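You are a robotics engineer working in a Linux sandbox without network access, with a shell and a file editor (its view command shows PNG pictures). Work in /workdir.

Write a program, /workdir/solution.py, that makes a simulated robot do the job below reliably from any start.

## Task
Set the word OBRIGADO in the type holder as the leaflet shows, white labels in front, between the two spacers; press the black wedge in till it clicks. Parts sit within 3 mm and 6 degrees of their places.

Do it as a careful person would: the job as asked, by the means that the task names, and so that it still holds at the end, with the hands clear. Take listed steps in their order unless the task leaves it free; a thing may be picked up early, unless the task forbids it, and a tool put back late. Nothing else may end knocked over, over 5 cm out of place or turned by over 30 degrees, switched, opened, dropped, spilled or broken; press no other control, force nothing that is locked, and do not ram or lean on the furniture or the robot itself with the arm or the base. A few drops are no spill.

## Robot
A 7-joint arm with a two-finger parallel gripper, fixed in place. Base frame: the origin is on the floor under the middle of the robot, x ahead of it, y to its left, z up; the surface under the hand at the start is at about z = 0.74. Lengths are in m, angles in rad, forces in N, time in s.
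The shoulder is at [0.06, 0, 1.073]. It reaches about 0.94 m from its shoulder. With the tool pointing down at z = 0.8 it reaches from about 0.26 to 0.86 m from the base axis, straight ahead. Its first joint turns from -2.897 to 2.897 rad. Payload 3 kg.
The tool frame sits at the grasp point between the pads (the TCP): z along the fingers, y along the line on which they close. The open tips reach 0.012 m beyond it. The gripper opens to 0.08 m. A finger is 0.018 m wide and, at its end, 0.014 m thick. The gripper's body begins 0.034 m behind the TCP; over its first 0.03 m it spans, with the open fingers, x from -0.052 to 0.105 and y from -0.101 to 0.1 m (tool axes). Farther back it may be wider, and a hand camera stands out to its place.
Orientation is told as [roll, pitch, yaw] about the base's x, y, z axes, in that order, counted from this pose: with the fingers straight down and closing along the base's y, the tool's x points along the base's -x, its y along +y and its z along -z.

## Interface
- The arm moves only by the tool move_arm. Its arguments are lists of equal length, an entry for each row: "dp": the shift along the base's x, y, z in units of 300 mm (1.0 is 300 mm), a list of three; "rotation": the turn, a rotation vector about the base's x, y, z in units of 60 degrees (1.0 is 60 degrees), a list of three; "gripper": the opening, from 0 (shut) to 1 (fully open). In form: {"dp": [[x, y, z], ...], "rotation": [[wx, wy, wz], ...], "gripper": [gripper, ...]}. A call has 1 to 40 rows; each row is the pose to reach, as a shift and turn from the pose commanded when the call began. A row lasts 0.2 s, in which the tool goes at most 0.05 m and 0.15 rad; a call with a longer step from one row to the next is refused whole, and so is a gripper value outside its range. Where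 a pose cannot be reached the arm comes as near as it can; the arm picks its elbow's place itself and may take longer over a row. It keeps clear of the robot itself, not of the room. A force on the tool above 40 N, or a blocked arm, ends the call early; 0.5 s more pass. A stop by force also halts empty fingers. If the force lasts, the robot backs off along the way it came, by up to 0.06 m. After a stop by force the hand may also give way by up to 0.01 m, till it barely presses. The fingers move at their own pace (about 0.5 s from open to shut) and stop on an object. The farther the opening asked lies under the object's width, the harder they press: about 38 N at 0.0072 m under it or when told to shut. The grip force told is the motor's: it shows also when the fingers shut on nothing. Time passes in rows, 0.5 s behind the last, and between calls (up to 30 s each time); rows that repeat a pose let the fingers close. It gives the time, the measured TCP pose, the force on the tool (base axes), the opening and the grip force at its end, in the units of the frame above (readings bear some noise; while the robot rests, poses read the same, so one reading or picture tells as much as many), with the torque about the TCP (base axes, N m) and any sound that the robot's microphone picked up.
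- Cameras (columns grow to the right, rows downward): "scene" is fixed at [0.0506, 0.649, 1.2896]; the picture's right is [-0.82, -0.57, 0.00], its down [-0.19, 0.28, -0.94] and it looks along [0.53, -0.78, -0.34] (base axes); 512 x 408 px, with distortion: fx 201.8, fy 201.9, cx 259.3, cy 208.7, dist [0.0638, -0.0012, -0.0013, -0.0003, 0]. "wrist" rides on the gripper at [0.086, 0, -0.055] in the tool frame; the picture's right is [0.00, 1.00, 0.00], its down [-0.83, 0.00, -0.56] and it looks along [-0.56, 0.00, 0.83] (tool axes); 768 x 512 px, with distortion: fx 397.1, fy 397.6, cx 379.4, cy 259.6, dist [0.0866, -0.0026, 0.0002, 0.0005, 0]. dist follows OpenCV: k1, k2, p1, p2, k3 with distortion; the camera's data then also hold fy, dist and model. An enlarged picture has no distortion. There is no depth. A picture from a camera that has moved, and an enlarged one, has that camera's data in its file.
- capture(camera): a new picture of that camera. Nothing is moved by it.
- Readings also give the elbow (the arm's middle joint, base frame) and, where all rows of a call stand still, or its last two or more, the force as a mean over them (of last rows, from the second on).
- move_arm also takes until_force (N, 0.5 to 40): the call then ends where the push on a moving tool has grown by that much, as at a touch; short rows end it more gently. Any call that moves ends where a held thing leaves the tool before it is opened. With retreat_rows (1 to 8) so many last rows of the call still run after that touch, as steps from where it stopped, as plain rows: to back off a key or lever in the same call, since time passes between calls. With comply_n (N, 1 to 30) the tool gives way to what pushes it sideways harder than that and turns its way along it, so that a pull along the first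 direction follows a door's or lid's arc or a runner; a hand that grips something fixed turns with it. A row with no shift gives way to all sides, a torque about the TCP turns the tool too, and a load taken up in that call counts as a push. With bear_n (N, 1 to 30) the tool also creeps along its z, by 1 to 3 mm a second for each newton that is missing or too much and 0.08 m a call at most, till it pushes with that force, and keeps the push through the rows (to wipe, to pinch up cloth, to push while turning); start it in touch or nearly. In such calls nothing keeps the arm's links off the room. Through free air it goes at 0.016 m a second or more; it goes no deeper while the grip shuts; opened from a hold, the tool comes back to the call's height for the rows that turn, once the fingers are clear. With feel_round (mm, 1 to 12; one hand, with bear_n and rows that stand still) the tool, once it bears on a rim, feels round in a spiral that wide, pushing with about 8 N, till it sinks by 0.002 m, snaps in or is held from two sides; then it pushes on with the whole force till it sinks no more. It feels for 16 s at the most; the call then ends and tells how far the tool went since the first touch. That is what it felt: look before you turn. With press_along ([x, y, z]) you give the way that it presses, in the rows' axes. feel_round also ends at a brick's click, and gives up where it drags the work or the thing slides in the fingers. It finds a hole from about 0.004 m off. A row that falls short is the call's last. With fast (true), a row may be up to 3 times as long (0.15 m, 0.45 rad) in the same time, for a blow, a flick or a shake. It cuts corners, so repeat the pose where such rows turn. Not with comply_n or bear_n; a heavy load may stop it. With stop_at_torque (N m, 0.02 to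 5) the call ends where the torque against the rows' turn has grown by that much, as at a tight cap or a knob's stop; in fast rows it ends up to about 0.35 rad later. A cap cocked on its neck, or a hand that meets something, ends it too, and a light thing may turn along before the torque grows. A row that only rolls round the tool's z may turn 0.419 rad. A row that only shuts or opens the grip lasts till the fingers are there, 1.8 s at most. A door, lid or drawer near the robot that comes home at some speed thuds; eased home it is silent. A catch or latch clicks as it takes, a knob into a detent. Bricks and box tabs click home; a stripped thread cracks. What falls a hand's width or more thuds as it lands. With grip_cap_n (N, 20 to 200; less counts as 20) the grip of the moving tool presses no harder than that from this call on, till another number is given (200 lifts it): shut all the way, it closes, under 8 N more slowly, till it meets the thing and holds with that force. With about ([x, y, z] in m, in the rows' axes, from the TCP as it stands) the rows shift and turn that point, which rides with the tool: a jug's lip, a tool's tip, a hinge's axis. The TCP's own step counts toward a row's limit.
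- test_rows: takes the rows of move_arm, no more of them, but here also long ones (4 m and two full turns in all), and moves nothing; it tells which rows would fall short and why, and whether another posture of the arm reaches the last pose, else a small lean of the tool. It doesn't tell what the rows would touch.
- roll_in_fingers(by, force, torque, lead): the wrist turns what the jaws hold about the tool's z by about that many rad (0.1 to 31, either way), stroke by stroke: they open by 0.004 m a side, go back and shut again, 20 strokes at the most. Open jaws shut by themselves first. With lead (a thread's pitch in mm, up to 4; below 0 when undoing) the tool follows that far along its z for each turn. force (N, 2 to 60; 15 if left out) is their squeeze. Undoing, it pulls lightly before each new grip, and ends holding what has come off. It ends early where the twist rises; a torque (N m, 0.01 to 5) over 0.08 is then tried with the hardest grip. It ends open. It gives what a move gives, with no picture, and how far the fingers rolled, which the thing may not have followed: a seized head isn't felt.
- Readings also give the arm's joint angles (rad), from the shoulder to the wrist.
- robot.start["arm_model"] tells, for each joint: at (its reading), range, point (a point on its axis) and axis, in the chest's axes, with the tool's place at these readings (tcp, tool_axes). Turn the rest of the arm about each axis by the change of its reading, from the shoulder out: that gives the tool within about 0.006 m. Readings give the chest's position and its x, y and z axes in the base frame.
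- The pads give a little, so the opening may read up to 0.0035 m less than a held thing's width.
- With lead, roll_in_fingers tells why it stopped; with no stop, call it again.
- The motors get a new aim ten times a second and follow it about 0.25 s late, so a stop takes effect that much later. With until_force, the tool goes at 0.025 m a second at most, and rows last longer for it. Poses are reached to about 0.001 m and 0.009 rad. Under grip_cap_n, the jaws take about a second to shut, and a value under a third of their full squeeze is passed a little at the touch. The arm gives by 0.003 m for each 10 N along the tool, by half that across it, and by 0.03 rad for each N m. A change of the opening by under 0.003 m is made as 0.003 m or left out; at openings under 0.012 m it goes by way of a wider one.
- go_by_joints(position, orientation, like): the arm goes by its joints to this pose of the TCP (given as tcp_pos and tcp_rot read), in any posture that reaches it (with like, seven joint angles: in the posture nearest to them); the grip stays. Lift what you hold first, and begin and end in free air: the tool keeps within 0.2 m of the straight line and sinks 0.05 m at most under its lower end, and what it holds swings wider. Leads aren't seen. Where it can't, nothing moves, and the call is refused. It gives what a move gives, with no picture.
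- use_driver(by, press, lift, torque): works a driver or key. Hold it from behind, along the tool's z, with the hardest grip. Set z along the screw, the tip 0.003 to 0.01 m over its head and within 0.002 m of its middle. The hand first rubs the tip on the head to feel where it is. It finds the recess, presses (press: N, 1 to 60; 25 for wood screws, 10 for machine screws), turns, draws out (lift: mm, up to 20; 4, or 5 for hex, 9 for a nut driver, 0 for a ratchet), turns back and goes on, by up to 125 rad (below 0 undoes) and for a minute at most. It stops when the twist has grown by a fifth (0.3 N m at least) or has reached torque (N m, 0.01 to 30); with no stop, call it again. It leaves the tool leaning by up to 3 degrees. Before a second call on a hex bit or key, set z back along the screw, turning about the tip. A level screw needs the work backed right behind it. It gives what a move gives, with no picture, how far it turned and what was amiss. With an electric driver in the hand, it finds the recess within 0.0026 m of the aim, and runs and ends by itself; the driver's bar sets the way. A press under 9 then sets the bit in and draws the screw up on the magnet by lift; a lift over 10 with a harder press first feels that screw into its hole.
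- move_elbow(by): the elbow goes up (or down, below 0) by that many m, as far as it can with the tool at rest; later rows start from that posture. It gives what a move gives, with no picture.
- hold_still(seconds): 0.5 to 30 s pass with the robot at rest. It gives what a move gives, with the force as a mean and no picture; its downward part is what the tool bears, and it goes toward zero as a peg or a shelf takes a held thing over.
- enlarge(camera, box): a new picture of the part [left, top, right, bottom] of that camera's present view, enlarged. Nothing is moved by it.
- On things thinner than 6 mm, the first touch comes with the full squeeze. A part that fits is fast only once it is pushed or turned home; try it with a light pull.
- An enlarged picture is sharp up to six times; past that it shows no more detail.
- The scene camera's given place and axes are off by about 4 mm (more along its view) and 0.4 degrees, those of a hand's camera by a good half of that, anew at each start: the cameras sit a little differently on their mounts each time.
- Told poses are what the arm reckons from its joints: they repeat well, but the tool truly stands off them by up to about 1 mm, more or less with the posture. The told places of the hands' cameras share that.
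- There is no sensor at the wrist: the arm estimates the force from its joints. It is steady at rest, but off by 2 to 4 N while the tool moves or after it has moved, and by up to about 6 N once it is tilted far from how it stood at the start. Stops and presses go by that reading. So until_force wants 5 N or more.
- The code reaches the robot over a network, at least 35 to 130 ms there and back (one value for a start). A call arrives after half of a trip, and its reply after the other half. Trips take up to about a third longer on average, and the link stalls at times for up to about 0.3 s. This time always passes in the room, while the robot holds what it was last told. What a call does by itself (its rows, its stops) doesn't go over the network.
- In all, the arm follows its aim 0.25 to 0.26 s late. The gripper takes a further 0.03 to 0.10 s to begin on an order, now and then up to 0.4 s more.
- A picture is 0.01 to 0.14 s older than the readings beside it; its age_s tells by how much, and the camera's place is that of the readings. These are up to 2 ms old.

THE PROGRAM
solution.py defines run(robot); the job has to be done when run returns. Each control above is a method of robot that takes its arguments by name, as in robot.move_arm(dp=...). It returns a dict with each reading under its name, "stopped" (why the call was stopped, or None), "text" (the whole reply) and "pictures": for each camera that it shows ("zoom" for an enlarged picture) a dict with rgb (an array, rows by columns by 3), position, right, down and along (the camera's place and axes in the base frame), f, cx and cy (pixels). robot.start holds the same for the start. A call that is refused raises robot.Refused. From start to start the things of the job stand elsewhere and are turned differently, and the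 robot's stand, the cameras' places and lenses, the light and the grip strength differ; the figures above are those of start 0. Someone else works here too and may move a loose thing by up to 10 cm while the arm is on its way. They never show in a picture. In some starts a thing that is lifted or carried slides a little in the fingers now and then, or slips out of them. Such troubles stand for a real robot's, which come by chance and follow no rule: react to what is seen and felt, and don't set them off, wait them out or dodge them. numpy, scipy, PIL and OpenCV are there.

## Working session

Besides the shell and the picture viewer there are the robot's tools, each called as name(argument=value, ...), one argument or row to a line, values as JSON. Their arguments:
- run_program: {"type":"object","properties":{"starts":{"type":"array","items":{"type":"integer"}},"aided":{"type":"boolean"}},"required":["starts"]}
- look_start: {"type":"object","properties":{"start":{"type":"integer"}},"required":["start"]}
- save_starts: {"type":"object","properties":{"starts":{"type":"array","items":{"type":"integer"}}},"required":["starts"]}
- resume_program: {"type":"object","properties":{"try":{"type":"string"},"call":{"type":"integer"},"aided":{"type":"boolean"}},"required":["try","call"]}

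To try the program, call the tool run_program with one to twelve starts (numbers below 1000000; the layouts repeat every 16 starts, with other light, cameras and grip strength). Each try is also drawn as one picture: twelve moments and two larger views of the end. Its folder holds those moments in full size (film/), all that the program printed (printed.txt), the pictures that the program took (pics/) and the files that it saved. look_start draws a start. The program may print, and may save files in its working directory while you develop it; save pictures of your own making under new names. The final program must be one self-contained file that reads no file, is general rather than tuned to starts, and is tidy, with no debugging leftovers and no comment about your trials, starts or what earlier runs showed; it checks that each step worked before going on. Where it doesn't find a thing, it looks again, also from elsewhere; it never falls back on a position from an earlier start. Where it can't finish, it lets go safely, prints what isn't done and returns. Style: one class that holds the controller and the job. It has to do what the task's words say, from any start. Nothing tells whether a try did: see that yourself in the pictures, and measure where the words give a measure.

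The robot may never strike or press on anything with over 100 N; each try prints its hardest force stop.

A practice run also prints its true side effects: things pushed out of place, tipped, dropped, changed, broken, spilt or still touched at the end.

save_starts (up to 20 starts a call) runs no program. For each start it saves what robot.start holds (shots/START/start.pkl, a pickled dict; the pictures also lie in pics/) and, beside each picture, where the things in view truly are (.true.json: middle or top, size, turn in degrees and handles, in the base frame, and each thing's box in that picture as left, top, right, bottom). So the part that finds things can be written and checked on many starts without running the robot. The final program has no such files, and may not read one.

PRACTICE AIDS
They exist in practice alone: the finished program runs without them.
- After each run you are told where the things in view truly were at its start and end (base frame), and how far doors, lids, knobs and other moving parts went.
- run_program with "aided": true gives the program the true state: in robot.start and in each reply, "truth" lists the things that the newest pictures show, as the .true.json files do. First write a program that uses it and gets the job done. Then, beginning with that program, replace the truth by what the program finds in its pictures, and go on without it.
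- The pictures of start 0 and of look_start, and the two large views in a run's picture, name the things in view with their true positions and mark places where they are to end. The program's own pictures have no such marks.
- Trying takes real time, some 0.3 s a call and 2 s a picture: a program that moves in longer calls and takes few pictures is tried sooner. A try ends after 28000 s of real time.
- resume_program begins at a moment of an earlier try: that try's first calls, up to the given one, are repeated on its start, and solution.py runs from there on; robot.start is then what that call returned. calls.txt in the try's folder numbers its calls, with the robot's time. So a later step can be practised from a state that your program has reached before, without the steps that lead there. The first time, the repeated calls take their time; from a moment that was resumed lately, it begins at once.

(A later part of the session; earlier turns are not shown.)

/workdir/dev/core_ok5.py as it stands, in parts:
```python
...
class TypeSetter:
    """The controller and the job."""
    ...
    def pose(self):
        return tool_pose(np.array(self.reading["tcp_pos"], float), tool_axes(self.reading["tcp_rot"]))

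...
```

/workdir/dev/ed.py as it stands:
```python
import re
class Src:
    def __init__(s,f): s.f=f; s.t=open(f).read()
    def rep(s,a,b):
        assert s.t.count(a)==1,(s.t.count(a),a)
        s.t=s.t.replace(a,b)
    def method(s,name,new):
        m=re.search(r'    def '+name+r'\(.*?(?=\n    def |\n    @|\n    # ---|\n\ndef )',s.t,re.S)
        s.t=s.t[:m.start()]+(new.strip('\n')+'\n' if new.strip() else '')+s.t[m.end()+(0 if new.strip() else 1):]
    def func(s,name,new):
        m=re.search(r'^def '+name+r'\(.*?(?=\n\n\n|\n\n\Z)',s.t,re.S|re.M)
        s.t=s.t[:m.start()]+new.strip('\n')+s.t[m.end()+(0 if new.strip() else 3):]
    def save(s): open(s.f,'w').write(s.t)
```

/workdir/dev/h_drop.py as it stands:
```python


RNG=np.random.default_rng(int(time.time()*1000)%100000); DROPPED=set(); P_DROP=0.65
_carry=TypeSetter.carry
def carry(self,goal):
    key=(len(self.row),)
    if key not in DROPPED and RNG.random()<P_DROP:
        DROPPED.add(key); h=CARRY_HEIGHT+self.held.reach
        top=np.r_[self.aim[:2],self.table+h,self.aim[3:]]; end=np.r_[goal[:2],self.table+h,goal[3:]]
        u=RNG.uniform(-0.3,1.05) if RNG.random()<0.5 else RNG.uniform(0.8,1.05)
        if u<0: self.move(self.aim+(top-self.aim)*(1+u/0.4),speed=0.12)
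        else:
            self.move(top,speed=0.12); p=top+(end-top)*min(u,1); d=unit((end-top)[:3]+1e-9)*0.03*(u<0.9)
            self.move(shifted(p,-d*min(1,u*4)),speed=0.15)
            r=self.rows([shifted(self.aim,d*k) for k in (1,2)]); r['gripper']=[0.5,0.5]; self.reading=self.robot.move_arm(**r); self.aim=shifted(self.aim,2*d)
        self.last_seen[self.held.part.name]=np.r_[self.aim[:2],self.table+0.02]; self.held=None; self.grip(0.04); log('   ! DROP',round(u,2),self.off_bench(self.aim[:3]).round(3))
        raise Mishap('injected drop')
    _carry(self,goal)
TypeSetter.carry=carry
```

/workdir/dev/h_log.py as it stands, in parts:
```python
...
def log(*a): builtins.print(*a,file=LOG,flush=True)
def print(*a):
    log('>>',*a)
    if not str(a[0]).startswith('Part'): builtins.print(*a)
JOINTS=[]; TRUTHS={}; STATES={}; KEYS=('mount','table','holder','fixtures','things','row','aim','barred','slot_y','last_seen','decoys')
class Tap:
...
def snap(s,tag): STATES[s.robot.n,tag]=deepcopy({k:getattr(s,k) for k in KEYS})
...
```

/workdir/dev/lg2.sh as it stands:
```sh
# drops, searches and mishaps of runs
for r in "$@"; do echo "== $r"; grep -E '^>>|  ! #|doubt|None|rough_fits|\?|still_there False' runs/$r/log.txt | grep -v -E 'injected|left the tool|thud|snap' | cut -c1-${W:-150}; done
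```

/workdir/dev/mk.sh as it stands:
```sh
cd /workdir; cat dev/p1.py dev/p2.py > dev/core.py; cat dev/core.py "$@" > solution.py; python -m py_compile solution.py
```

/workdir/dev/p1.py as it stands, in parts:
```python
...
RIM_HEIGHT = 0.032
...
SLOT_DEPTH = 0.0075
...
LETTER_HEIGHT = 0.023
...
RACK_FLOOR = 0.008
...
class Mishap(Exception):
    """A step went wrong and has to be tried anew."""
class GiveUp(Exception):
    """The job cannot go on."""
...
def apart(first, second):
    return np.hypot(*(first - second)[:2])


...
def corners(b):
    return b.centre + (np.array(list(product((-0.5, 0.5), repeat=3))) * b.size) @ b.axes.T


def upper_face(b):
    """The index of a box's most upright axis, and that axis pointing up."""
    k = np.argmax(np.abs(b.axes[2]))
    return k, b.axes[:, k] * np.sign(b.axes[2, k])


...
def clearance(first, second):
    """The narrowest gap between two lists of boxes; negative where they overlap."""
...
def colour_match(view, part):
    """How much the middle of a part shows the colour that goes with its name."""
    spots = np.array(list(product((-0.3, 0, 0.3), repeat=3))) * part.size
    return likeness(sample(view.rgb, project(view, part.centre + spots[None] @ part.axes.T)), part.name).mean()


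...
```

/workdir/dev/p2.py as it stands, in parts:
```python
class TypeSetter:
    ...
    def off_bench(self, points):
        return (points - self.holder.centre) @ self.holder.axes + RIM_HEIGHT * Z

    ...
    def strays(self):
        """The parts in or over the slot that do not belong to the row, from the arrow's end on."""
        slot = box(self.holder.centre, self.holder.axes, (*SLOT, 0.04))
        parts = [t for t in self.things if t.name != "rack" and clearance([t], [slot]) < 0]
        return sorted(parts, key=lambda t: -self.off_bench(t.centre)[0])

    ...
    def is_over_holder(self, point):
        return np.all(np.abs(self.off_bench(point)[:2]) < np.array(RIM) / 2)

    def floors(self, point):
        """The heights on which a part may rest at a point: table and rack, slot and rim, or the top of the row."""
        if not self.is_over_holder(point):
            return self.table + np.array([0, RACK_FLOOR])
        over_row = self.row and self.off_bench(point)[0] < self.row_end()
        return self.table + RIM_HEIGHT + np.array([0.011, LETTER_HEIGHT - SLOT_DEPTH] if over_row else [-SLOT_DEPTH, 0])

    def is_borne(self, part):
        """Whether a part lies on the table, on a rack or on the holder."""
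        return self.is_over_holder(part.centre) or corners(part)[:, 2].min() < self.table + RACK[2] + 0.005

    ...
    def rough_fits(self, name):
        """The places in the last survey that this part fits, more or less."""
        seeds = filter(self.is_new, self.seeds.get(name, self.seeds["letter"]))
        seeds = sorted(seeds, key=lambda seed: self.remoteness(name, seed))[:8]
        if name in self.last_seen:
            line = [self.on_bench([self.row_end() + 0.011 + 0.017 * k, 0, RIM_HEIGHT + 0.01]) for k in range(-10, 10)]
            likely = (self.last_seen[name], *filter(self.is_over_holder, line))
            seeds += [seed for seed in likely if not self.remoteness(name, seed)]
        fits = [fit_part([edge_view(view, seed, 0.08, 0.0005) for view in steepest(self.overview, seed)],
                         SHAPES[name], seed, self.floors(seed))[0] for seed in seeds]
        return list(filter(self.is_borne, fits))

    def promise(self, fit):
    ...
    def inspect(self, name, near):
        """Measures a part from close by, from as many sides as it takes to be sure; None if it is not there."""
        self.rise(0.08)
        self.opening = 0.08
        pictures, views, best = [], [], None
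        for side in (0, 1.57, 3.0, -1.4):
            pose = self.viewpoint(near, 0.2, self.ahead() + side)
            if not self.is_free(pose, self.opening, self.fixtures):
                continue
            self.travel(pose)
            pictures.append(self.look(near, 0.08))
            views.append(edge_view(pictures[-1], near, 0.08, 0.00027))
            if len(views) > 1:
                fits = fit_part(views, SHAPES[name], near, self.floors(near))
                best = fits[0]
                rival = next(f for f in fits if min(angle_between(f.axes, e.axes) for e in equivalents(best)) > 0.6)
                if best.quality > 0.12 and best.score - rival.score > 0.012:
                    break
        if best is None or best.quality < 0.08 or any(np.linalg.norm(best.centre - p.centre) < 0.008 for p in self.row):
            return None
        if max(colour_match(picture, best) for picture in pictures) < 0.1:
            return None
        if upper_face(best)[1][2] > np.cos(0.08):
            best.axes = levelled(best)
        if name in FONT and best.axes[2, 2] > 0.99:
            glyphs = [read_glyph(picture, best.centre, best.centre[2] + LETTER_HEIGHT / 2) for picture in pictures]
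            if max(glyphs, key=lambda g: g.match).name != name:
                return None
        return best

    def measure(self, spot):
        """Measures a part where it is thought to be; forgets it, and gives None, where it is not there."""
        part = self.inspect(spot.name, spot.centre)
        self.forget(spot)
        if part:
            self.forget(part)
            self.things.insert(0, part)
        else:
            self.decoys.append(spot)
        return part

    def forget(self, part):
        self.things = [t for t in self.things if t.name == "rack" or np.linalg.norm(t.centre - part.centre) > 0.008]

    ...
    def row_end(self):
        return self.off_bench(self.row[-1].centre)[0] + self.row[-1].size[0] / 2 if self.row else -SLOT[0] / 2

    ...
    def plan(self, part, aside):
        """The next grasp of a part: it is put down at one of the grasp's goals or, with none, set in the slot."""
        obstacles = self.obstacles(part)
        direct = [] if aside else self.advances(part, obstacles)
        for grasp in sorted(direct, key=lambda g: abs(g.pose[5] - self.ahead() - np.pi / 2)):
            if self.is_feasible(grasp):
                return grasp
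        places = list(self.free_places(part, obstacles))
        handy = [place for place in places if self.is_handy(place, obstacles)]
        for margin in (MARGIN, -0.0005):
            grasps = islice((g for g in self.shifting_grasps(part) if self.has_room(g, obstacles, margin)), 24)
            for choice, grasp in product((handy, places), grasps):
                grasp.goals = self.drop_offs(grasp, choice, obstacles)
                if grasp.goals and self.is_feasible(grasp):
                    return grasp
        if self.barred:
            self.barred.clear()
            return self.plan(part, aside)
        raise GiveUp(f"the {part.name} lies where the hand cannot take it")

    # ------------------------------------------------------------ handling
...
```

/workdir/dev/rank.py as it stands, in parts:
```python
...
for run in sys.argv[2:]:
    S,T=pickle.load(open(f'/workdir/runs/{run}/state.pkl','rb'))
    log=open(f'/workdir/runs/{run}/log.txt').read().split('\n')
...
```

run_program(
  starts=[108,109,110,111,112,113,114,115],
  aided=true,
)

```text
start 108: the program ran to its end; ended at 568 s after 347 calls; force stops 0; side effects: none; picture: runs/034_start108/film.png
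truly, at the start (base frame, m): type spacer middle [0.518, 0.302, 0.749], turned -86.0 degrees; letter o type middle [0.745, 0.098, 0.76], turned -77.0 degrees; letter b type middle [0.732, 0.378, 0.76], turned -85.0 degrees; letter r type middle [0.691, 0.085, 0.76], turned -77.0 degrees; letter i type middle [0.681, 0.324, 0.76], turned -85.0 degrees; letter g type middle [0.676, 0.373, 0.76], turned -85.0 degrees; letter a type middle [0.728, 0.426, 0.76], turned -85.0 degrees; letter d type middle [0.736, 0.329, 0.76], turned -85.0 degrees; letter o type middle [0.756, 0.05, 0.76], turned -77.0 degrees; type spacer middle [0.512, 0.364, 0.749], turned -66.0 degrees; type wedge middle [0.482, 0.17, 0.748], turned -33.0 degrees; letter e type middle [0.672, 0.422, 0.76], turned -85.0 degrees; clear lock plate middle [0.593, 0.615, 0.748], turned -90.0 degrees
truly, at the end (base frame, m): type spacer middle [0.593, 0.28, 0.774], turned -90.0 degrees; letter o type middle [0.593, 0.154, 0.776], turned -90.0 degrees; letter b type middle [0.593, 0.248, 0.776], turned -90.0 degrees; letter r type middle [0.593, 0.233, 0.776], turned -90.0 degrees; letter i type middle [0.593, 0.22, 0.776], turned -90.0 degrees; letter g type middle [0.593, 0.206, 0.776], turned -90.0 degrees; letter a type middle [0.593, 0.188, 0.776], turned -90.0 degrees; letter d type middle [0.593, 0.171, 0.776], turned -90.0 degrees; letter o type middle [0.593, 0.264, 0.776], turned -90.0 degrees; type spacer middle [0.593, 0.138, 0.774], turned -90.0 degrees; type wedge middle [0.593, 0.121, 0.78], turned -90.0 degrees; letter p type middle [0.679, 0.132, 0.76], turned -77.0 degrees; letter l type middle [0.734, 0.145, 0.76], turned -77.0 degrees; dark type rack middle [0.718, 0.091, 0.745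], turned -77.0 degrees; letter u type middle [0.702, 0.037, 0.76], turned -77.0 degrees; light type rack middle [0.705, 0.375, 0.745], turned -85.0 degrees
The word is set and the wedge is in.

start 109: the program ran to its end; ended at 695 s after 412 calls; force stops 0; side effects: none; picture: runs/034_start109/film.png
truly, at the start (base frame, m): type spacer middle [0.492, -0.601, 0.749], turned -170.0 degrees; letter o type middle [0.148, -0.693, 0.76], turned -162.0 degrees; letter b type middle [0.383, -0.687, 0.76], turned -179.0 degrees; letter r type middle [0.13, -0.64, 0.76], turned -162.0 degrees; letter i type middle [0.333, -0.632, 0.76], turned -179.0 degrees; letter g type middle [0.382, -0.631, 0.76], turned -179.0 degrees; letter a type middle [0.432, -0.686, 0.76], turned -179.0 degrees; letter d type middle [0.334, -0.688, 0.76], turned -179.0 degrees; letter o type middle [0.101, -0.708, 0.76], turned -162.0 degrees; type spacer middle [0.408, -0.509, 0.749], turned 164.0 degrees; type wedge middle [0.264, -0.446, 0.748], turned -154.0 degrees
truly, at the end (base frame, m): type spacer middle [0.33, -0.543, 0.774], turned 180.0 degrees; letter o type middle [0.204, -0.543, 0.776], turned -180.0 degrees; letter b type middle [0.298, -0.543, 0.776], turned 180.0 degrees; letter r type middle [0.283, -0.543, 0.776], turned 180.0 degrees; letter i type middle [0.27, -0.543, 0.776], turned -180.0 degrees; letter g type middle [0.256, -0.543, 0.776], turned -180.0 degrees; letter a type middle [0.238, -0.543, 0.776], turned -180.0 degrees; letter d type middle [0.221, -0.543, 0.776], turned -180.0 degrees; letter o type middle [0.314, -0.543, 0.776], turned 180.0 degrees; type spacer middle [0.188, -0.543, 0.774], turned -180.0 degrees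; type wedge middle [0.171, -0.543, 0.78], turned 0.0 degrees; letter p type middle [0.177, -0.625, 0.76], turned -162.0 degrees; letter l type middle [0.194, -0.678, 0.76], turned -162.0 degrees; letter e type middle [0.431, -0.63, 0.76], turned -179.0 degrees; light type rack middle [0.383, -0.658, 0.745], turned -179.0 degrees; dark type rack middle [0.139, -0.666, 0.745], turned -162.0 degrees
The word is set and the wedge is in.

start 110: the program ran to its end; ended at 706 s after 418 calls; force stops 0; side effects: none; picture: runs/034_start110/film.png
truly, at the start (base frame, m): type spacer middle [0.553, 0.144, 0.749], turned -56.0 degrees; letter o type middle [0.819, -0.019, 0.76], turned -101.0 degrees; letter b type middle [0.828, 0.191, 0.76], turned -80.0 degrees; letter r type middle [0.764, -0.008, 0.76], turned -101.0 degrees; letter i type middle [0.781, 0.133, 0.76], turned -80.0 degrees; letter g type middle [0.773, 0.181, 0.76], turned -80.0 degrees; letter a type middle [0.819, 0.239, 0.76], turned -80.0 degrees; letter d type middle [0.837, 0.143, 0.76], turned -80.0 degrees; letter o type middle [0.81, -0.067, 0.76], turned -101.0 degrees; type spacer middle [0.703, 0.156, 0.749], turned -98.0 degrees; type wedge middle [0.731, -0.269, 0.748], turned 171.0 degrees; letter u type middle [0.755, -0.056, 0.76], turned -101.0 degrees
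truly, at the end (base frame, m): type spacer middle [0.643, 0.13, 0.774], turned -90.0 degrees; letter o type middle [0.643, 0.004, 0.776], turned -90.0 degrees; letter b type middle [0.643, 0.098, 0.776], turned -90.0 degrees; letter r type middle [0.643, 0.083, 0.776], turned -90.0 degrees; letter i type middle [0.643, 0.07, 0.776], turned -90.0 degrees; letter g type middle [0.643, 0.056, 0.776], turned -90.0 degrees; letter a type middle [0.643, 0.038, 0.776], turned -90.0 degrees; letter d type middle [0.643, 0.021, 0.776], turned -90.0 degrees; letter o type middle [0.643, 0.114, 0.776], turned -90.0 degrees; type spacer middle [0.643, -0.012, 0.774], turned -90.0 degrees; type wedge middle [0.643, -0.029, 0.78], turned -90.0 degrees; letter p type middle [0.773, 0.04, 0.76], turned -101.0 degrees; letter u type middle [0.755, -0.056, 0.76], turned -101.0 degrees; dark type rack middle [0.791, -0.013, 0.745], turned -101.0 degrees; letter l type middle [0.828, 0.03, 0.76], turned -101.0 degrees; letter e type middle [0.764, 0.229, 0.76], turned -80.0 degrees
The word is set and the wedge is in.

start 111: the program ran to its end; ended at 657 s after 371 calls; force stops 0; side effects: none; picture: runs/034_start111/film.png
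truly, at the start (base frame, m): type spacer middle [0.626, 0.211, 0.749], turned -95.0 degrees; letter o type middle [0.791, -0.119, 0.76], turned -90.0 degrees; letter b type middle [0.811, 0.13, 0.76], turned -106.0 degrees; letter r type middle [0.737, -0.11, 0.76], turned 3.0 degrees; letter i type middle [0.744, 0.098, 0.76], turned -106.0 degrees; letter g type middle [0.757, 0.145, 0.76], turned -106.0 degrees; letter a type middle [0.824, 0.177, 0.76], turned -106.0 degrees; letter d type middle [0.798, 0.083, 0.76], turned -106.0 degrees; letter o type middle [0.791, -0.168, 0.76], turned -90.0 degrees; type spacer middle [0.563, 0.17, 0.749], turned -127.0 degrees; type wedge middle [0.554, -0.022, 0.748], turned -173.0 degrees; clear lock plate middle [0.643, 0.415, 0.748], turned -90.0 degrees
truly, at the end (base frame, m): type spacer middle [0.643, 0.08, 0.774], turned -90.0 degrees; letter o type middle [0.643, -0.046, 0.776], turned -90.0 degrees; letter b type middle [0.643, 0.048, 0.776], turned -90.0 degrees; letter r type middle [0.643, 0.033, 0.776], turned -90.0 degrees; letter i type middle [0.643, 0.02, 0.776], turned -90.0 degrees; letter g type middle [0.643, 0.006, 0.776], turned -90.0 degrees; letter a type middle [0.643, -0.012, 0.776], turned -90.0 degrees; letter d type middle [0.643, -0.029, 0.776], turned -90.0 degrees; letter o type middle [0.643, 0.064, 0.776], turned -90.0 degrees; type spacer middle [0.643, -0.062, 0.774], turned -90.0 degrees; type wedge middle [0.643, -0.079, 0.78], turned -90.0 degrees; letter p type middle [0.735, -0.071, 0.76], turned -90.0 degrees; letter l type middle [0.791, -0.07, 0.76], turned -90.0 degrees; dark type rack middle [0.763, -0.12, 0.745], turned -90.0 degrees; letter u type middle [0.735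, -0.169, 0.76], turned -90.0 degrees; light type rack middle [0.784, 0.138, 0.745], turned -106.0 degrees
The word is set and the wedge is in.

start 112: the program ran to its end; ended at 650 s after 375 calls; force stops 0; side effects: none; picture: runs/034_start112/film.png
truly, at the start (base frame, m): type spacer middle [0.536, 0.317, 0.749], turned -74.0 degrees; letter o type middle [0.763, -0.021, 0.76], turned -76.0 degrees; letter b type middle [0.745, 0.342, 0.76], turned -92.0 degrees; letter r type middle [0.709, -0.035, 0.76], turned -76.0 degrees; letter i type middle [0.687, 0.296, 0.76], turned -92.0 degrees; letter g type middle [0.689, 0.345, 0.76], turned -92.0 degrees; letter a type middle [0.747, 0.391, 0.76], turned -92.0 degrees; letter d type middle [0.743, 0.293, 0.76], turned -92.0 degrees; letter o type middle [0.774, -0.069, 0.76], turned -76.0 degrees; type spacer middle [0.625, 0.341, 0.749], turned 91.0 degrees; type wedge middle [0.729, 0.15, 0.748], turned 51.0 degrees; letter e type middle [0.691, 0.394, 0.76], turned -92.0 degrees; light type rack middle [0.717, 0.343, 0.745], turned -92.0 degrees; letter p type middle [0.697, 0.013, 0.76], turned -76.0 degrees
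truly, at the end (base frame, m): type spacer middle [0.593, 0.23, 0.774], turned -90.0 degrees; letter o type middle [0.593, 0.104, 0.776], turned -90.0 degrees; letter b type middle [0.593, 0.198, 0.776], turned -90.0 degrees; letter r type middle [0.593, 0.183, 0.776], turned -90.0 degrees; letter i type middle [0.593, 0.17, 0.776], turned -90.0 degrees; letter g type middle [0.593, 0.156, 0.776], turned -90.0 degrees; letter a type middle [0.593, 0.138, 0.776], turned -90.0 degrees; letter d type middle [0.593, 0.121, 0.776], turned -90.0 degrees; letter o type middle [0.593, 0.214, 0.776], turned -90.0 degrees; type spacer middle [0.593, 0.088, 0.774], turned 90.0 degrees; type wedge middle [0.593, 0.071, 0.78], turned -89.0 degrees; letter p type middle [0.697, 0.013, 0.76], turned -76.0 degrees; letter l type middle [0.751, 0.026, 0.76], turned -76.0 degrees; light type rack middle [0.717, 0.343, 0.745], turned -92.0 degrees; letter e type middle [0.691, 0.394, 0.76], turned -92.0 degrees; dark type rack middle [0.736, -0.028, 0.745], turned -76.0 degrees
The word is set and the wedge is in.

start 113: the program ran to its end; ended at 548 s after 339 calls; force stops 0; side effects: none; picture: runs/034_start113/film.png
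truly, at the start (base frame, m): type spacer middle [0.48, 0.227, 0.749], turned -60.0 degrees; letter o type middle [0.742, -0.067, 0.76], turned -82.0 degrees; letter b type middle [0.74, 0.211, 0.76], turned -79.0 degrees; letter r type middle [0.686, -0.075, 0.76], turned -82.0 degrees; letter i type middle [0.694, 0.152, 0.76], turned -79.0 degrees; letter g type middle [0.685, 0.201, 0.76], turned -79.0 degrees; letter a type middle [0.731, 0.259, 0.76], turned -79.0 degrees; letter d type middle [0.749, 0.163, 0.76], turned -79.0 degrees; letter o type middle [0.749, -0.116, 0.76], turned -82.0 degrees; type spacer middle [0.546, 0.238, 0.749], turned -103.0 degrees; type wedge middle [0.516, 0.067, 0.748], turned 160.0 degrees; letter p type middle [0.679, -0.027, 0.76], turned -82.0 degrees; letter u type middle [0.693, -0.124, 0.76], turned -82.0 degrees; dark type rack middle [0.714, -0.071, 0.745], turned -82.0 degrees; letter l type middle [0.735, -0.019, 0.76], turned -82.0 degrees; letter e type middle [0.676, 0.249, 0.76], turned -79.0 degrees
truly, at the end (base frame, m): type spacer middle [0.593, 0.038, 0.774], turned -90.0 degrees; letter o type middle [0.593, 0.164, 0.776], turned -90.0 degrees; letter b type middle [0.593, 0.148, 0.776], turned -90.0 degrees; letter r type middle [0.593, 0.133, 0.776], turned -90.0 degrees; letter i type middle [0.593, 0.12, 0.776], turned -90.0 degrees; letter g type middle [0.593, 0.106, 0.776], turned -90.0 degrees; letter a type middle [0.593, 0.088, 0.776], turned -90.0 degrees; letter d type middle [0.593, 0.071, 0.776], turned -90.0 degrees; letter o type middle [0.593, 0.054, 0.776], turned -90.0 degrees; type spacer middle [0.593, 0.18, 0.774], turned -90.0 degrees; type wedge middle [0.593, 0.021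, 0.78], turned -90.0 degrees; letter p type middle [0.679, -0.027, 0.76], turned -82.0 degrees; letter e type middle [0.676, 0.249, 0.76], turned -79.0 degrees; light type rack middle [0.713, 0.206, 0.745], turned -79.0 degrees; letter l type middle [0.735, -0.019, 0.76], turned -82.0 degrees; dark type rack middle [0.714, -0.071, 0.745], turned -82.0 degrees
The word is set and the wedge is in.

start 114: the program ran to its end; ended at 686 s after 391 calls; force stops 0; side effects: none; picture: runs/034_start114/film.png
truly, at the start (base frame, m): type spacer middle [0.551, 0.156, 0.749], turned -75.0 degrees; letter o type middle [0.815, -0.052, 0.76], turned -79.0 degrees; letter b type middle [0.789, 0.284, 0.76], turned -73.0 degrees; letter r type middle [0.76, -0.063, 0.76], turned -79.0 degrees; letter i type middle [0.75, 0.22, 0.76], turned -73.0 degrees; letter g type middle [0.736, 0.267, 0.76], turned -73.0 degrees; letter a type middle [0.775, 0.331, 0.76], turned -73.0 degrees; letter d type middle [0.804, 0.237, 0.76], turned -73.0 degrees; letter o type middle [0.825, -0.1, 0.76], turned -79.0 degrees; type spacer middle [0.533, 0.243, 0.749], turned 68.0 degrees; type wedge middle [0.582, 0.101, 0.748], turned 59.0 degrees; clear lock plate middle [0.643, 0.515, 0.748], turned -90.0 degrees; letter e type middle [0.721, 0.314, 0.76], turned -73.0 degrees
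truly, at the end (base frame, m): type spacer middle [0.643, 0.18, 0.774], turned -90.0 degrees; letter o type middle [0.643, 0.164, 0.776], turned -90.0 degrees; letter b type middle [0.643, 0.148, 0.776], turned -90.0 degrees; letter r type middle [0.643, 0.133, 0.776], turned -90.0 degrees; letter i type middle [0.643, 0.12, 0.776], turned -90.0 degrees; letter g type middle [0.643, 0.106, 0.776], turned -90.0 degrees; letter a type middle [0.643, 0.088, 0.776], turned -90.0 degrees; letter d type middle [0.643, 0.07, 0.776], turned -90.0 degrees; letter o type middle [0.643, 0.053, 0.776], turned -90.0 degrees; type spacer middle [0.643, 0.037, 0.774], turned 90.0 degrees; type wedge middle [0.643, 0.021, 0.78], turned 90.0 degrees; letter p type middle [0.751, -0.014, 0.76], turned -79.0 degrees; letter l type middle [0.806, -0.004, 0.76], turned -79.0 degrees; letter e type middle [0.721, 0.314, 0.76], turned -73.0 degrees; light type rack middle [0.762, 0.275, 0.745], turned -73.0 degrees; dark type rack middle [0.788, -0.057, 0.745], turned -79.0 degrees
The word is set and the wedge is in.

start 115: the program ran to its end; ended at 733 s after 444 calls; force stops 0; side effects: none; picture: runs/034_start115/film.png
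truly, at the start (base frame, m): type spacer middle [0.433, 0.189, 0.749], turned -73.0 degrees; letter o type middle [0.756, -0.118, 0.76], turned -67.0 degrees; letter b type middle [0.725, 0.18, 0.76], turned -91.0 degrees; letter r type middle [0.705, -0.14, 0.76], turned -67.0 degrees; letter i type middle [0.668, 0.132, 0.76], turned -91.0 degrees; letter g type middle [0.669, 0.181, 0.76], turned -91.0 degrees; letter a type middle [0.726, 0.229, 0.76], turned -91.0 degrees; letter d type middle [0.724, 0.131, 0.76], turned -91.0 degrees; letter o type middle [0.776, -0.163, 0.76], turned -67.0 degrees; type spacer middle [0.549, 0.183, 0.749], turned 168.0 degrees; type wedge middle [0.678, -0.006, 0.748], turned 82.0 degrees; letter p type middle [0.686, -0.095, 0.76], turned -67.0 degrees; letter u type middle [0.724, -0.185, 0.76], turned -67.0 degrees; dark type rack middle [0.731, -0.129, 0.745], turned -67.0 degrees
truly, at the end (base frame, m): type spacer middle [0.593, -0.013, 0.774], turned -90.0 degrees; letter o type middle [0.593, 0.114, 0.776], turned -90.0 degrees; letter b type middle [0.593, 0.098, 0.776], turned -90.0 degrees; letter r type middle [0.593, 0.083, 0.776], turned -90.0 degrees; letter i type middle [0.593, 0.07, 0.776], turned -90.0 degrees; letter g type middle [0.593, 0.056, 0.776], turned -90.0 degrees; letter a type middle [0.593, 0.038, 0.776], turned -90.0 degrees; letter d type middle [0.593, 0.021, 0.776], turned -90.0 degrees; letter o type middle [0.593, 0.004, 0.776], turned -90.0 degrees; type spacer middle [0.593, 0.13, 0.774], turned 90.0 degrees; type wedge middle [0.593, -0.029, 0.78], turned -91.0 degrees; letter p type middle [0.686, -0.095, 0.76], turned -67.0 degrees; light type rack middle [0.697, 0.181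, 0.745], turned -91.0 degrees; letter e type middle [0.67, 0.23, 0.76], turned -91.0 degrees; letter l type middle [0.737, -0.073, 0.76], turned -67.0 degrees; dark type rack middle [0.731, -0.129, 0.745], turned -67.0 degrees
The word is set and the wedge is in.
```

```bash
cd /workdir && cat > dev/margins.py <<'E'
import re,glob,sys
for f in sorted(glob.glob(f'runs/{sys.argv[1]}*/log.txt')):
    t=open(f).read()
    Q=[float(x) for x in re.findall(r'inspect \w+ .* q (\S+) v',t)] or [0]
    S=[float(x) for x in re.findall(r'still_there True q (\S+)',t)] or [0]
    R=[float(x) for l in t.split('\n') if 'check_row' in l for x in re.findall(r':(\S+?)\[',l)] or [0]
    print(f[5:-8],'inspect',min(Q),'still',min(S),'row',min(R),'click',re.findall(r'push \d+ clicked True z \S+ F \[.*, (\S+)\]',t)[:1],'feel',len(re.findall('feel_round',t)),'surveys',t.count(' survey '),re.findall(r'survey (.*?) missing',t)[:1])
E
sh dev/lg2.sh $(cd runs; ls -d 034*) | grep -v -E 'rough_fits|The word|straighten|would fall'; python dev/margins.py 034
```

```text
== 034_start108
== 034_start109
>> Part 11: it slipped out of the fingers.
== 034_start110
#50 still_there False q -0.23 [ 1.5 -2.8  0. ]
>> Part 1: it is no longer where it was seen.
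== 034_start111
#38 inspect (spacer) None best q -0.06 near [0.6386 0.3422 0.7643] v3 | clear lock plate d [-14.2 -72.7  13.6] yaw -90.0 tilt 0
#45 inspect (spacer) None best q -0.05 near [0.6386 0.3422 0.7643] v3 | clear lock plate d [ -3.5 -69.1  -0.9] yaw -90.0 tilt 0
== 034_start112
#41 inspect (spacer) None best q -0.05 near [0.5846 0.4883 0.7634] v3 | clear lock plate d [-18.7 -71.8  14.8] yaw -90.0 tilt 0
#48 inspect (spacer) None best q -0.06 near [0.5846 0.4883 0.7634] v3 | clear lock plate d [-19.3 -71.6  13.3] yaw -90.0 tilt 0
== 034_start113
== 034_start114
>> Part 11: it slipped out of the fingers.
== 034_start115
>> Part 7: it slipped out of the fingers.
#318 still_there False q -0.25 [-2.6  0.7  0. ]
>> Part 11: it is no longer where it was seen.
>> Part 11: it slipped out of the fingers.
034_start108 inspect 0.15 still 0.2 row 0.11 click ['21.8'] feel 4 surveys 1 ['rack:0.22 rack:0.12 UPOLOGIEADRB']
034_start109 inspect 0.17 still 0.22 row 0.13 click ['12.6'] feel 2 surveys 2 ['rack:0.31 rack:0.12 OLUDPAGRIEBO']
034_start110 inspect 0.17 still 0.23 row 0.13 click ['14.1'] feel 2 surveys 2 ['rack:0.13 rack:0.13 UOAOGBPREILD']
034_start111 inspect 0.21 still 0.17 row 0.12 click ['16.1'] feel 3 surveys 1 ['rack:0.22 rack:0.21 EOUIODRLPBGA']
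034_start112 inspect 0.13 still 0.18 row 0.12 click ['14.8'] feel 5 surveys 1 ['rack:0.24 rack:0.12 LGODUPAOIBRE']
034_start113 inspect 0.17 still 0.21 row 0.13 click ['15.9'] feel 1 surveys 1 ['rack:0.26 rack:0.16 LAORUDOIPEGB']
034_start114 inspect 0.16 still 0.24 row 0.16 click ['14.6'] feel 6 surveys 2 ['rack:0.20 rack:0.15 OGURPLODIBEA']
034_start115 inspect 0.14 still 0.18 row 0.12 click ['22.4'] feel 1 surveys 4 ['rack:0.31 rack:0.06 GBPOAILEODUR']
```

```bash
cd /workdir && for r in 109 114 115; do echo == $r; grep -B5 -A3 'Part 11: it slipped' runs/034_start$r/log.txt | grep -v -E 'still_there|straighten|>>|survey' | cut -c1-190; done
```

```text
== 109
#307 inspect wedge [ 0.25   -0.4026  0.7487] yaw 31 up [-1. -0. -0.] q 0.22 v2 | type wedge d [0.  0.4 0.7] yaw -148.0 tilt 90
#308 plan [ 0.261 -0.396  0.757  0.     0.873  0.548] play 0.014 span+0.000 goal [ 0.261 -0.396  0.771  0.    -0.611  0.548]
#313 pick w 0.0196 of 0.0200
   ! #315 stopped in row 7: the held thing left the tool; the commande [] None [0.262, -0.3951, 0.8142] [-0.002, 0.148, 0.548] [0.5, 0.1, 0.9] 0.0
#328 rough_fits wedge 0.21 0.21 0.11 0.06 -0.01 -0.01 | [ 0.001 -0.14   0.066] t90
#332 inspect wedge [ 0.2801 -0.3834  0.7569] yaw 32 up [ 0.  0. -1.] q 0.20 v2 | type wedge d [ 31.1  19.6 -49.1] yaw 134.0 tilt 90
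== 114
#308 inspect wedge [0.5012 0.1002 0.7479] yaw 101 up [-1.  0. -0.] q 0.26 v2 | type wedge d [ 0.2  0.2 -0.1] yaw -79.0 tilt 90
#309 plan [ 0.499  0.113  0.756 -0.     0.873  1.758] play 0.014 span+0.000 goal [ 0.499  0.113  0.77   0.    -0.611  1.758]
#314 pick w 0.0195 of 0.0200
   ! #315 stopped in row 5: the held thing left the tool; the commande [] None [0.4989, 0.113, 0.8135] [0.004, 0.869, 1.768] [-0.2, -0.9, -2.9] 0.0
#329 rough_fits wedge 0.31* 0.21 -0.04 0.06 0.11 0.02 | [-0.019 -0.118  0.011] t90
#333 inspect wedge [0.5249 0.1191 0.7502] yaw 1 up [-0. -1.  0.] q 0.28 v2 | type wedge d [-0.1  0.1  0.2] yaw 2.0 tilt 90
== 115
#339 inspect wedge [ 0.7737 -0.0134  0.7483] yaw -111 up [ 1. -0.  0.] q 0.15 v2 | type wedge d [-0.3 -0.4  0.3] yaw 69.0 tilt 90
#340 plan [ 0.776 -0.014  0.756  0.     0.    -0.371] play 0.014 span+0.000 goal [0.45  0.049 0.756 0.    0.    3.25 ]
#345 pick w 0.0313 of 0.0320
   ! #346 stopped in row 5: the held thing left the tool; the commande [] None [0.7768, -0.0142, 0.8128] [0.003, -0.002, -0.368] [-1.6, 1.4, 1.0] 0.0
#359 rough_fits wedge 0.19* 0.16* 0.11 0.06 -0.05 -0.05 | [0.065 0.181 0.008] t90
#363 inspect wedge [ 0.7739 -0.0165  0.7479] yaw -118 up [1. 0. 0.] q 0.14 v2 | type wedge d [-0.1 -0.5 -0.1] yaw 62.0 tilt 90
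```

```bash
cd /workdir && cat > dev/mkres.py <<'E'
"usage: mkres.py RUN ROWLEN NDROPS -> harness that resumes at the first plan with that many parts set and drops that part often"
import sys,pickle,os
sys.path.insert(0,'dev'); import core
run,k,nd=sys.argv[1],int(sys.argv[2]),int(sys.argv[3])
S,T=pickle.load(open(f'runs/{run}/state.pkl','rb'))
key=[q for q in S if q[1]=='plan' and len(S[q]['row'])==k][0]
drop=open('dev/h_drop.py').read().replace('key=(len(self.row),)','key=len(DROPPED)').replace('if key not in DROPPED and RNG.random()<P_DROP:',f'if key<{nd} and RNG.random()<(0.9 if not self.held.goals else 0.25):').replace('RNG.random()<0.5 else RNG.uniform(0.8,1.05)','RNG.random()<0.3 else RNG.uniform(0.75,1.1)')
open('/tmp/res.py','w').write(drop+f'''
MOST_TRIES=80
STATE=pickle.loads({pickle.dumps(S[key])!r})
def run(robot):
    tap=Tap(robot); tap.start=dict(robot.move_arm(dp=[[0,0,0]],rotation=[[0,0,0]],gripper=[1.0])); tap.start['pictures']=robot.capture(camera='wrist')['pictures']
    t=TypeSetter(tap); vars(t).update(STATE); t.aim=t.pose(); t.search_holder=lambda:None
    try: t.run()
    finally: np.save('joints.npy',JOINTS); snap(t,'end'); pickle.dump((STATES,TRUTHS),open('state.pkl','wb'))
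''')
os.system('sh dev/mk.sh dev/h_log.py /tmp/res.py'); print(run,key[0])
E
python dev/mkres.py 034_start108 10 12
```

```text
034_start108 273
```

resume_program(
  try="034_start108",
  call=273,
  aided=true,
)

```text
start 108: the program ran to its end; ended at 1764 s after 725 calls; force stops 0; side effects: none; picture: runs/035_start108/film.png
truly, at the start (base frame, m): type spacer middle [0.518, 0.302, 0.749], turned -86.0 degrees; letter o type middle [0.745, 0.098, 0.76], turned -77.0 degrees; letter b type middle [0.732, 0.378, 0.76], turned -85.0 degrees; letter r type middle [0.691, 0.085, 0.76], turned -77.0 degrees; letter i type middle [0.681, 0.324, 0.76], turned -85.0 degrees; letter g type middle [0.676, 0.373, 0.76], turned -85.0 degrees; letter a type middle [0.728, 0.426, 0.76], turned -85.0 degrees; letter d type middle [0.736, 0.329, 0.76], turned -85.0 degrees; letter o type middle [0.756, 0.05, 0.76], turned -77.0 degrees; type spacer middle [0.512, 0.364, 0.749], turned -66.0 degrees; type wedge middle [0.482, 0.17, 0.748], turned -33.0 degrees; letter e type middle [0.672, 0.422, 0.76], turned -85.0 degrees; clear lock plate middle [0.593, 0.615, 0.748], turned -90.0 degrees
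truly, at the end (base frame, m): type spacer middle [0.593, 0.28, 0.774], turned -90.0 degrees; letter o type middle [0.593, 0.154, 0.776], turned -90.0 degrees; letter b type middle [0.593, 0.248, 0.776], turned -90.0 degrees; letter r type middle [0.593, 0.233, 0.776], turned -90.0 degrees; letter i type middle [0.593, 0.22, 0.776], turned -90.0 degrees; letter g type middle [0.593, 0.206, 0.776], turned -90.0 degrees; letter a type middle [0.593, 0.188, 0.776], turned -90.0 degrees; letter d type middle [0.593, 0.171, 0.776], turned -90.0 degrees; letter o type middle [0.593, 0.264, 0.776], turned -90.0 degrees; type spacer middle [0.593, 0.138, 0.774], turned -90.0 degrees; type wedge middle [0.593, 0.121, 0.78], turned -90.0 degrees; letter p type middle [0.679, 0.132, 0.76], turned -77.0 degrees; letter l type middle [0.734, 0.145, 0.76], turned -77.0 degrees; dark type rack middle [0.718, 0.091, 0.745], turned -77.0 degrees; letter u type middle [0.702, 0.037, 0.76], turned -77.0 degrees; light type rack middle [0.705, 0.375, 0.745], turned -85.0 degrees
The word is set and the wedge is in.
```

```bash
cd /workdir && r=$(ls runs | tail -1); grep -E 'DROP|inspect|^>>|doubt|  ! #' runs/$r/log.txt | grep -v -E 'injected|left the tool|thud' | cut -c1-170 | awk '/inspect/ && !/None/ {if (last) next; last=1; print; next} /DROP|>>/ {last=0} {print}'
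```

```text
#16 inspect wedge [0.4818 0.1711 0.7481] yaw 147 up [1. 0. 0.] q 0.15 v2 | type wedge d [-0.2  1.1  0.1] yaw -33.0 tilt 90
   ! DROP 1.04 [0.081 0.001 0.089]
#77 inspect wedge [0.5914 0.1225 0.7826] yaw -91 up [0.1  0.14 0.99] q 0.18 v2 | type wedge d [0.4 0.5 0.6] yaw -91.0 tilt 9
   ! DROP -0.14 [ 0.003 -0.139  0.069]
#124 inspect wedge [0.4525 0.1995 0.757 ] yaw -67 up [0. 0. 1.] q 0.19 v2 | type wedge d [-0.5  0.5  1. ] yaw 113.0 tilt 0
   ! DROP 0.82 [0.082 0.001 0.089]
#157 inspect wedge [0.5488 0.1488 0.7564] yaw -86 up [0. 0. 1.] q 0.22 v2 | type wedge d [-0.2  0.8  0.4] yaw 94.0 tilt 0
   ! DROP 0.93 [ 0.076 -0.01   0.089]
#207 inspect wedge [0.5486 0.0801 0.749 ] yaw 124 up [ 1. -0. -0.] q 0.13 v2 | type wedge d [-0.4  1.1  1. ] yaw 124.0 tilt 90
   ! DROP 0.21 [ 0.024 -0.087  0.089]
#272 inspect wedge [0.4377 0.1997 0.7503] yaw -71 up [0. 1. 0.] q 0.20 v2 | type wedge d [-0.3  0.7  0.3] yaw 109.0 tilt 90
   ! DROP 0.07 [ 0.02  -0.095  0.089]
#337 inspect wedge [0.4731 0.1748 0.7506] yaw 28 up [-0.  1. -0.] q 0.21 v2 | type wedge d [0.1 0.8 0.6] yaw 28.0 tilt 90
   ! DROP 0.86 [0.084 0.004 0.089]
#406 inspect wedge [0.5176 0.1363 0.7484] yaw 167 up [ 1. -0. -0.] q 0.20 v2 | type wedge d [-0.4  0.3  0.4] yaw -13.0 tilt 90
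   ! DROP 1.1 [-0.    -0.14   0.074]
#437 inspect wedge [0.454  0.2014 0.7483] yaw 118 up [ 1. -0.  0.] q 0.17 v2 | type wedge d [-0.   1.4  0.3] yaw -62.0 tilt 90
   ! DROP 0.88 [0.086 0.006 0.089]
#485 inspect wedge [0.5492 0.1497 0.7563] yaw -87 up [0. 0. 1.] q 0.21 v2 | type wedge d [0.2 0.7 0.3] yaw -87.0 tilt 0
   ! DROP 0.61 [ 0.006 -0.129  0.09 ]
#517 inspect wedge [0.5109 0.1689 0.7565] yaw 105 up [-0. -0.  1.] q 0.19 v2 | type wedge d [-0.1  0.9  0.5] yaw -75.0 tilt 0
   ! DROP 0.88 [0.092 0.015 0.089]
#548 inspect wedge [0.5046 0.1409 0.7563] yaw -91 up [ 0.  0. -1.] q 0.22 v2 | type wedge d [0.6 0.9 0.3] yaw -90.0 tilt 180
   ! DROP 0.77 [ 0.073 -0.013  0.089]
#637 inspect (wedge) None best q -0.04 near [0.5753 0.0969 0.7667] v4 | type spacer d [ -9.2 -42.2 -10. ] yaw -90.0 tilt 0
#641 inspect wedge [0.5469 0.142  0.7519] yaw -32 up [-0.93 -0.02  0.38] q 0.13 v2 | type wedge d [-0.1  1.  -0.1] yaw 148.0 tilt 68
   ! #719  [] snap [0.5936, 0.122, 0.8079] [0.0, 0.002, 1.569] [-3.7, 0.5, 21.8] 0.0
>> The word is set and the wedge is in.
```

```bash
cd /workdir && cat > dev/lg3.sh <<'E'
r=${1:-$(ls runs | tail -1)}; grep -E 'DROP|inspect|^>>|doubt|  ! #' runs/$r/log.txt | grep -v -E 'injected|left the tool|thud' | cut -c1-150 | awk '/inspect/ && !/None/ {if (last) next; last=1; print; next} /DROP|>>/ {last=0} {print}'
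E
python dev/mkres.py 034_start113 9 12
```

```text
034_start113 248
```

resume_program(
  try="034_start113",
  call=248,
  aided=true,
)

```text
start 113: the program ran to its end; ended at 628 s after 118 calls; force stops 0; side effects: none; picture: runs/036_start113/film.png
truly, at the start (base frame, m): type spacer middle [0.48, 0.227, 0.749], turned -60.0 degrees; letter o type middle [0.742, -0.067, 0.76], turned -82.0 degrees; letter b type middle [0.74, 0.211, 0.76], turned -79.0 degrees; letter r type middle [0.686, -0.075, 0.76], turned -82.0 degrees; letter i type middle [0.694, 0.152, 0.76], turned -79.0 degrees; letter g type middle [0.685, 0.201, 0.76], turned -79.0 degrees; letter a type middle [0.731, 0.259, 0.76], turned -79.0 degrees; letter d type middle [0.749, 0.163, 0.76], turned -79.0 degrees; letter o type middle [0.749, -0.116, 0.76], turned -82.0 degrees; type spacer middle [0.546, 0.238, 0.749], turned -103.0 degrees; type wedge middle [0.516, 0.067, 0.748], turned 160.0 degrees; letter p type middle [0.679, -0.027, 0.76], turned -82.0 degrees; letter u type middle [0.693, -0.124, 0.76], turned -82.0 degrees; dark type rack middle [0.714, -0.071, 0.745], turned -82.0 degrees; letter l type middle [0.735, -0.019, 0.76], turned -82.0 degrees; letter e type middle [0.676, 0.249, 0.76], turned -79.0 degrees
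truly, at the end (base frame, m): type spacer middle [0.514, 0.068, 0.766], turned -121.0 degrees; letter r type middle [0.593, 0.133, 0.776], turned -90.0 degrees; letter i type middle [0.593, 0.12, 0.776], turned -90.0 degrees; letter g type middle [0.593, 0.106, 0.776], turned -90.0 degrees; letter a type middle [0.593, 0.088, 0.776], turned -90.0 degrees; letter d type middle [0.593, 0.07, 0.776], turned -90.0 degrees; letter o type middle [0.593, 0.053, 0.776], turned -90.0 degrees; type wedge middle [0.516, 0.067, 0.748], turned 158.0 degrees; letter p type middle [0.679, -0.027, 0.76], turned -82.0 degrees; letter l type middle [0.735, -0.019, 0.76], turned -82.0 degrees; dark type rack middle [0.714, -0.071, 0.745], turned -82.0 degrees; letter u type middle [0.693, -0.124, 0.76], turned -82.0 degrees; light type rack middle [0.713, 0.206, 0.745], turned -79.0 degrees; letter e type middle [0.676, 0.249, 0.76], turned -79.0 degrees; type leaflet middle [0.933, 0.151, 0.873], turned -90.0 degrees
Not done: the spacer lies where the hand cannot take it. Still to set: spacer, wedge.
```

```bash
cd /workdir && sh dev/lg3.sh
```

```text
#16 inspect spacer [0.48   0.2261 0.7505] yaw -60 up [ 0. -0.  1.] q 0.21 v2 | type spacer d [-0.  -0.9  1.5] yaw -60.0 tilt 0
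   ! DROP 1.0 [0.069 0.001 0.08 ]
#43 inspect spacer [0.5941 0.0343 0.7779] yaw -101 up [0.   0.72 0.7 ] q 0.22 v2 | type spacer d [ 0.1 -0.7  0.9] yaw -100.0 tilt 46
   ! DROP 0.6 [ 0.057 -0.028  0.081]
#102 inspect (spacer) None best q -0.03 near [0.5711 0.001  0.7526] v4 | letter o type d [-18.2 -54.9 -34.1] yaw -90.0 tilt 0
#106 inspect spacer [0.5939 0.0208 0.7652] yaw 89 up [-1. -0.  0.] q 0.24 v2 | letter o type d [  0.9 -32.2 -10.8] yaw -90.0 tilt 0
>> Not done: the spacer lies where the hand cannot take it. Still to set: spacer, wedge.
```

```bash
cd /workdir && python - <<'E'
exec(open('dev/ed.py').read()); s=Src('dev/p2.py')
s.method('is_new','''
    def loose_parts(self):
        return [t for t in self.things if t.name != "rack"]

    def is_new(self, point):
        """Whether a point lies beside or above all known parts."""
        return all(apart(point, t.centre) > 0.014 or is_above(point, t) for t in self.loose_parts() + self.row)
''')
s.rep('''        parts = [t for t in self.things if t.name != "rack" and clearance([t], [slot]) < 0]
''','''        parts = [t for t in self.loose_parts() if clearance([t], [slot]) < 0]
''')
s.method('floors','''
    def floors(self, point):
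        """The heights on which a part may rest at a point: on table or rack, in or on the holder, on another part."""
        if self.is_over_holder(point):
            over_row = self.row and self.off_bench(point)[0] < self.row_end()
            heights = [0.011, LETTER_HEIGHT - SLOT_DEPTH] if over_row else [-SLOT_DEPTH, 0]
            return self.table + RIM_HEIGHT + np.array(heights)
        tops = [corners(t)[:, 2].max() for t in self.loose_parts() if is_above(point, t)]
        return np.array(tops or [self.table, self.table + RACK_FLOOR])
''')
s.method('is_borne','''
    def is_sunken(self, part):
        """Whether a fit reaches into the table or the slot's floor, as no real part can."""
        ground = self.table + (RIM_HEIGHT - SLOT_DEPTH) * self.is_over_holder(part.centre)
        return corners(part)[:, 2].min() < ground - 0.0035

    def is_borne(self, part):
        """Whether something bears a part at its height."""
        return self.is_over_holder(part.centre) or corners(part)[:, 2].min() < self.floors(part.centre).max() + 0.008
''')
s.rep('''            likely = (self.last_seen[name], *filter(self.is_over_holder, line))
''','''            perches = [t.centre + 0.02 * Z for t in self.loose_parts()]
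            likely = (self.last_seen[name], *filter(self.is_over_holder, line), *perches)
''')
s.rep('''        return list(filter(self.is_borne, fits))
''','''        return [fit for fit in fits if self.is_borne(fit) and not self.is_sunken(fit)]
''')
s.rep('''        if best is None or best.quality < 0.08 or any(np.linalg.norm(best.centre - p.centre) < 0.008 for p in self.row):
            return None
        if max(colour_match(picture, best) for picture in pictures) < 0.1:
            return None
''','''        if (best is None or best.quality < 0.08 or self.is_sunken(best)
                or any(np.linalg.norm(best.centre - p.centre) < 0.008 for p in self.row)
                or max(colour_match(picture, best) for picture in pictures) < 0.1):
            return None
''')
s.rep('''        raise GiveUp(f"the {part.name} lies where the hand cannot take it")
''','''        self.forget(part)
        self.decoys.append(part)
        raise Mishap(f"the {part.name} lies where the hand cannot take it")
''')
s.save()
s=Src('dev/p1.py')
s.rep('''def upper_face(b):''','''def is_above(point, b):
    """Whether a point lies where the middle of a part on top of this box would."""
    return apart(point, b.centre) < 0.016 and point[2] > b.centre[2] + 0.012


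def upper_face(b):''')
s.save()
E
cat dev/sim.py; cat /tmp/t.py | head -60
```

```text
exec(open('/workdir/dev/off.py').read())
import os,copy
class Fake:
    start=dict(grip_width=0.08,tcp_pos=[0.45,0,1.0],tcp_rot=[0,0,0])
def setter(n):
    f=f'/workdir/data/state{n}.pkl'
    t=TypeSetter(Fake()); t.can_reach=lambda *a:True
    if not os.path.exists(f):
        d=data(n); t.mount=d['mount']; t.table=d['centre'][2]-RIM_HEIGHT
        t.holder=box(d['centre'],turn(d['yaw']*Z),[*RIM,0])
        t.fixtures=[box(t.on_bench(np.array(c)),t.holder.axes,s) for c,s in FIXTURES]
        it=iter([mount_view(view_of(p),t.mount) for p in d['pics'] if p['tag']=='survey'])
        t.rise=t.travel=lambda *a,**k:None; t.look=lambda:next(it)
        t.survey(0)
        for name in t.missing()+["spacer"]: t.things+=sorted((f for f in t.rough_fits(name) if t.is_new(f.centre)),key=t.promise)[-1:]
        pickle.dump({k:getattr(t,k) for k in ('mount','table','holder','fixtures','things')},open(f,'wb'))
    vars(t).update(pickle.load(open(f,'rb')))
    return t
def step(t,part,log):
    g=t.plan(part,False); t.forget(part)
    if g.goals:
        goal=g.goals[0]; R=tool_axes(goal[3:])@tool_axes(g.pose[3:]).T
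        q=box(goal[:3]+R@(part.centre-g.pose[:3]),R@part.axes,part.size,part.name); q.axes=levelled(q); q.centre[2]=t.table+q.size[upper_face(q)[0]]/2
        t.things.insert(0,q); log.append(f"{part.name[0]}~{np.degrees(g.pose[4]):.0f}/{np.degrees(g.pose[3]):.0f}"); return q
    t.row.append(t.seat(part)); log.append(part.name[0])
def play(t):
    log=[]
    try:
        for name in ROW:
            part=next(p for p in t.things if p.name==name); part.axes=levelled(part)
            for k in range(6):
                part=step(t,part,log)
                if part is None: break
    except GiveUp as e: log.append(f'GIVEUP {e} {t.off_bench(part.centre)} {(t.holder.axes.T@part.axes).round(1).tolist()}')
    return log
exec(open('/workdir/dev/sim.py').read())
import time
for n in range(16):
    t=setter(n); t.aim=np.r_[0.5,0,0.9,0,0,0]; a=time.time()
    T=data(n)['things']; T=list(T.values()) if isinstance(T,dict) else T
    bad=[p.name for p in t.things if p.name!='rack' and not any(short(q)==p.name and apart(np.array(q['centre']),p.centre)<0.005 for q in T)]
    print(n,' '.join(play(t)),round(time.time()-a,1),bad)
```

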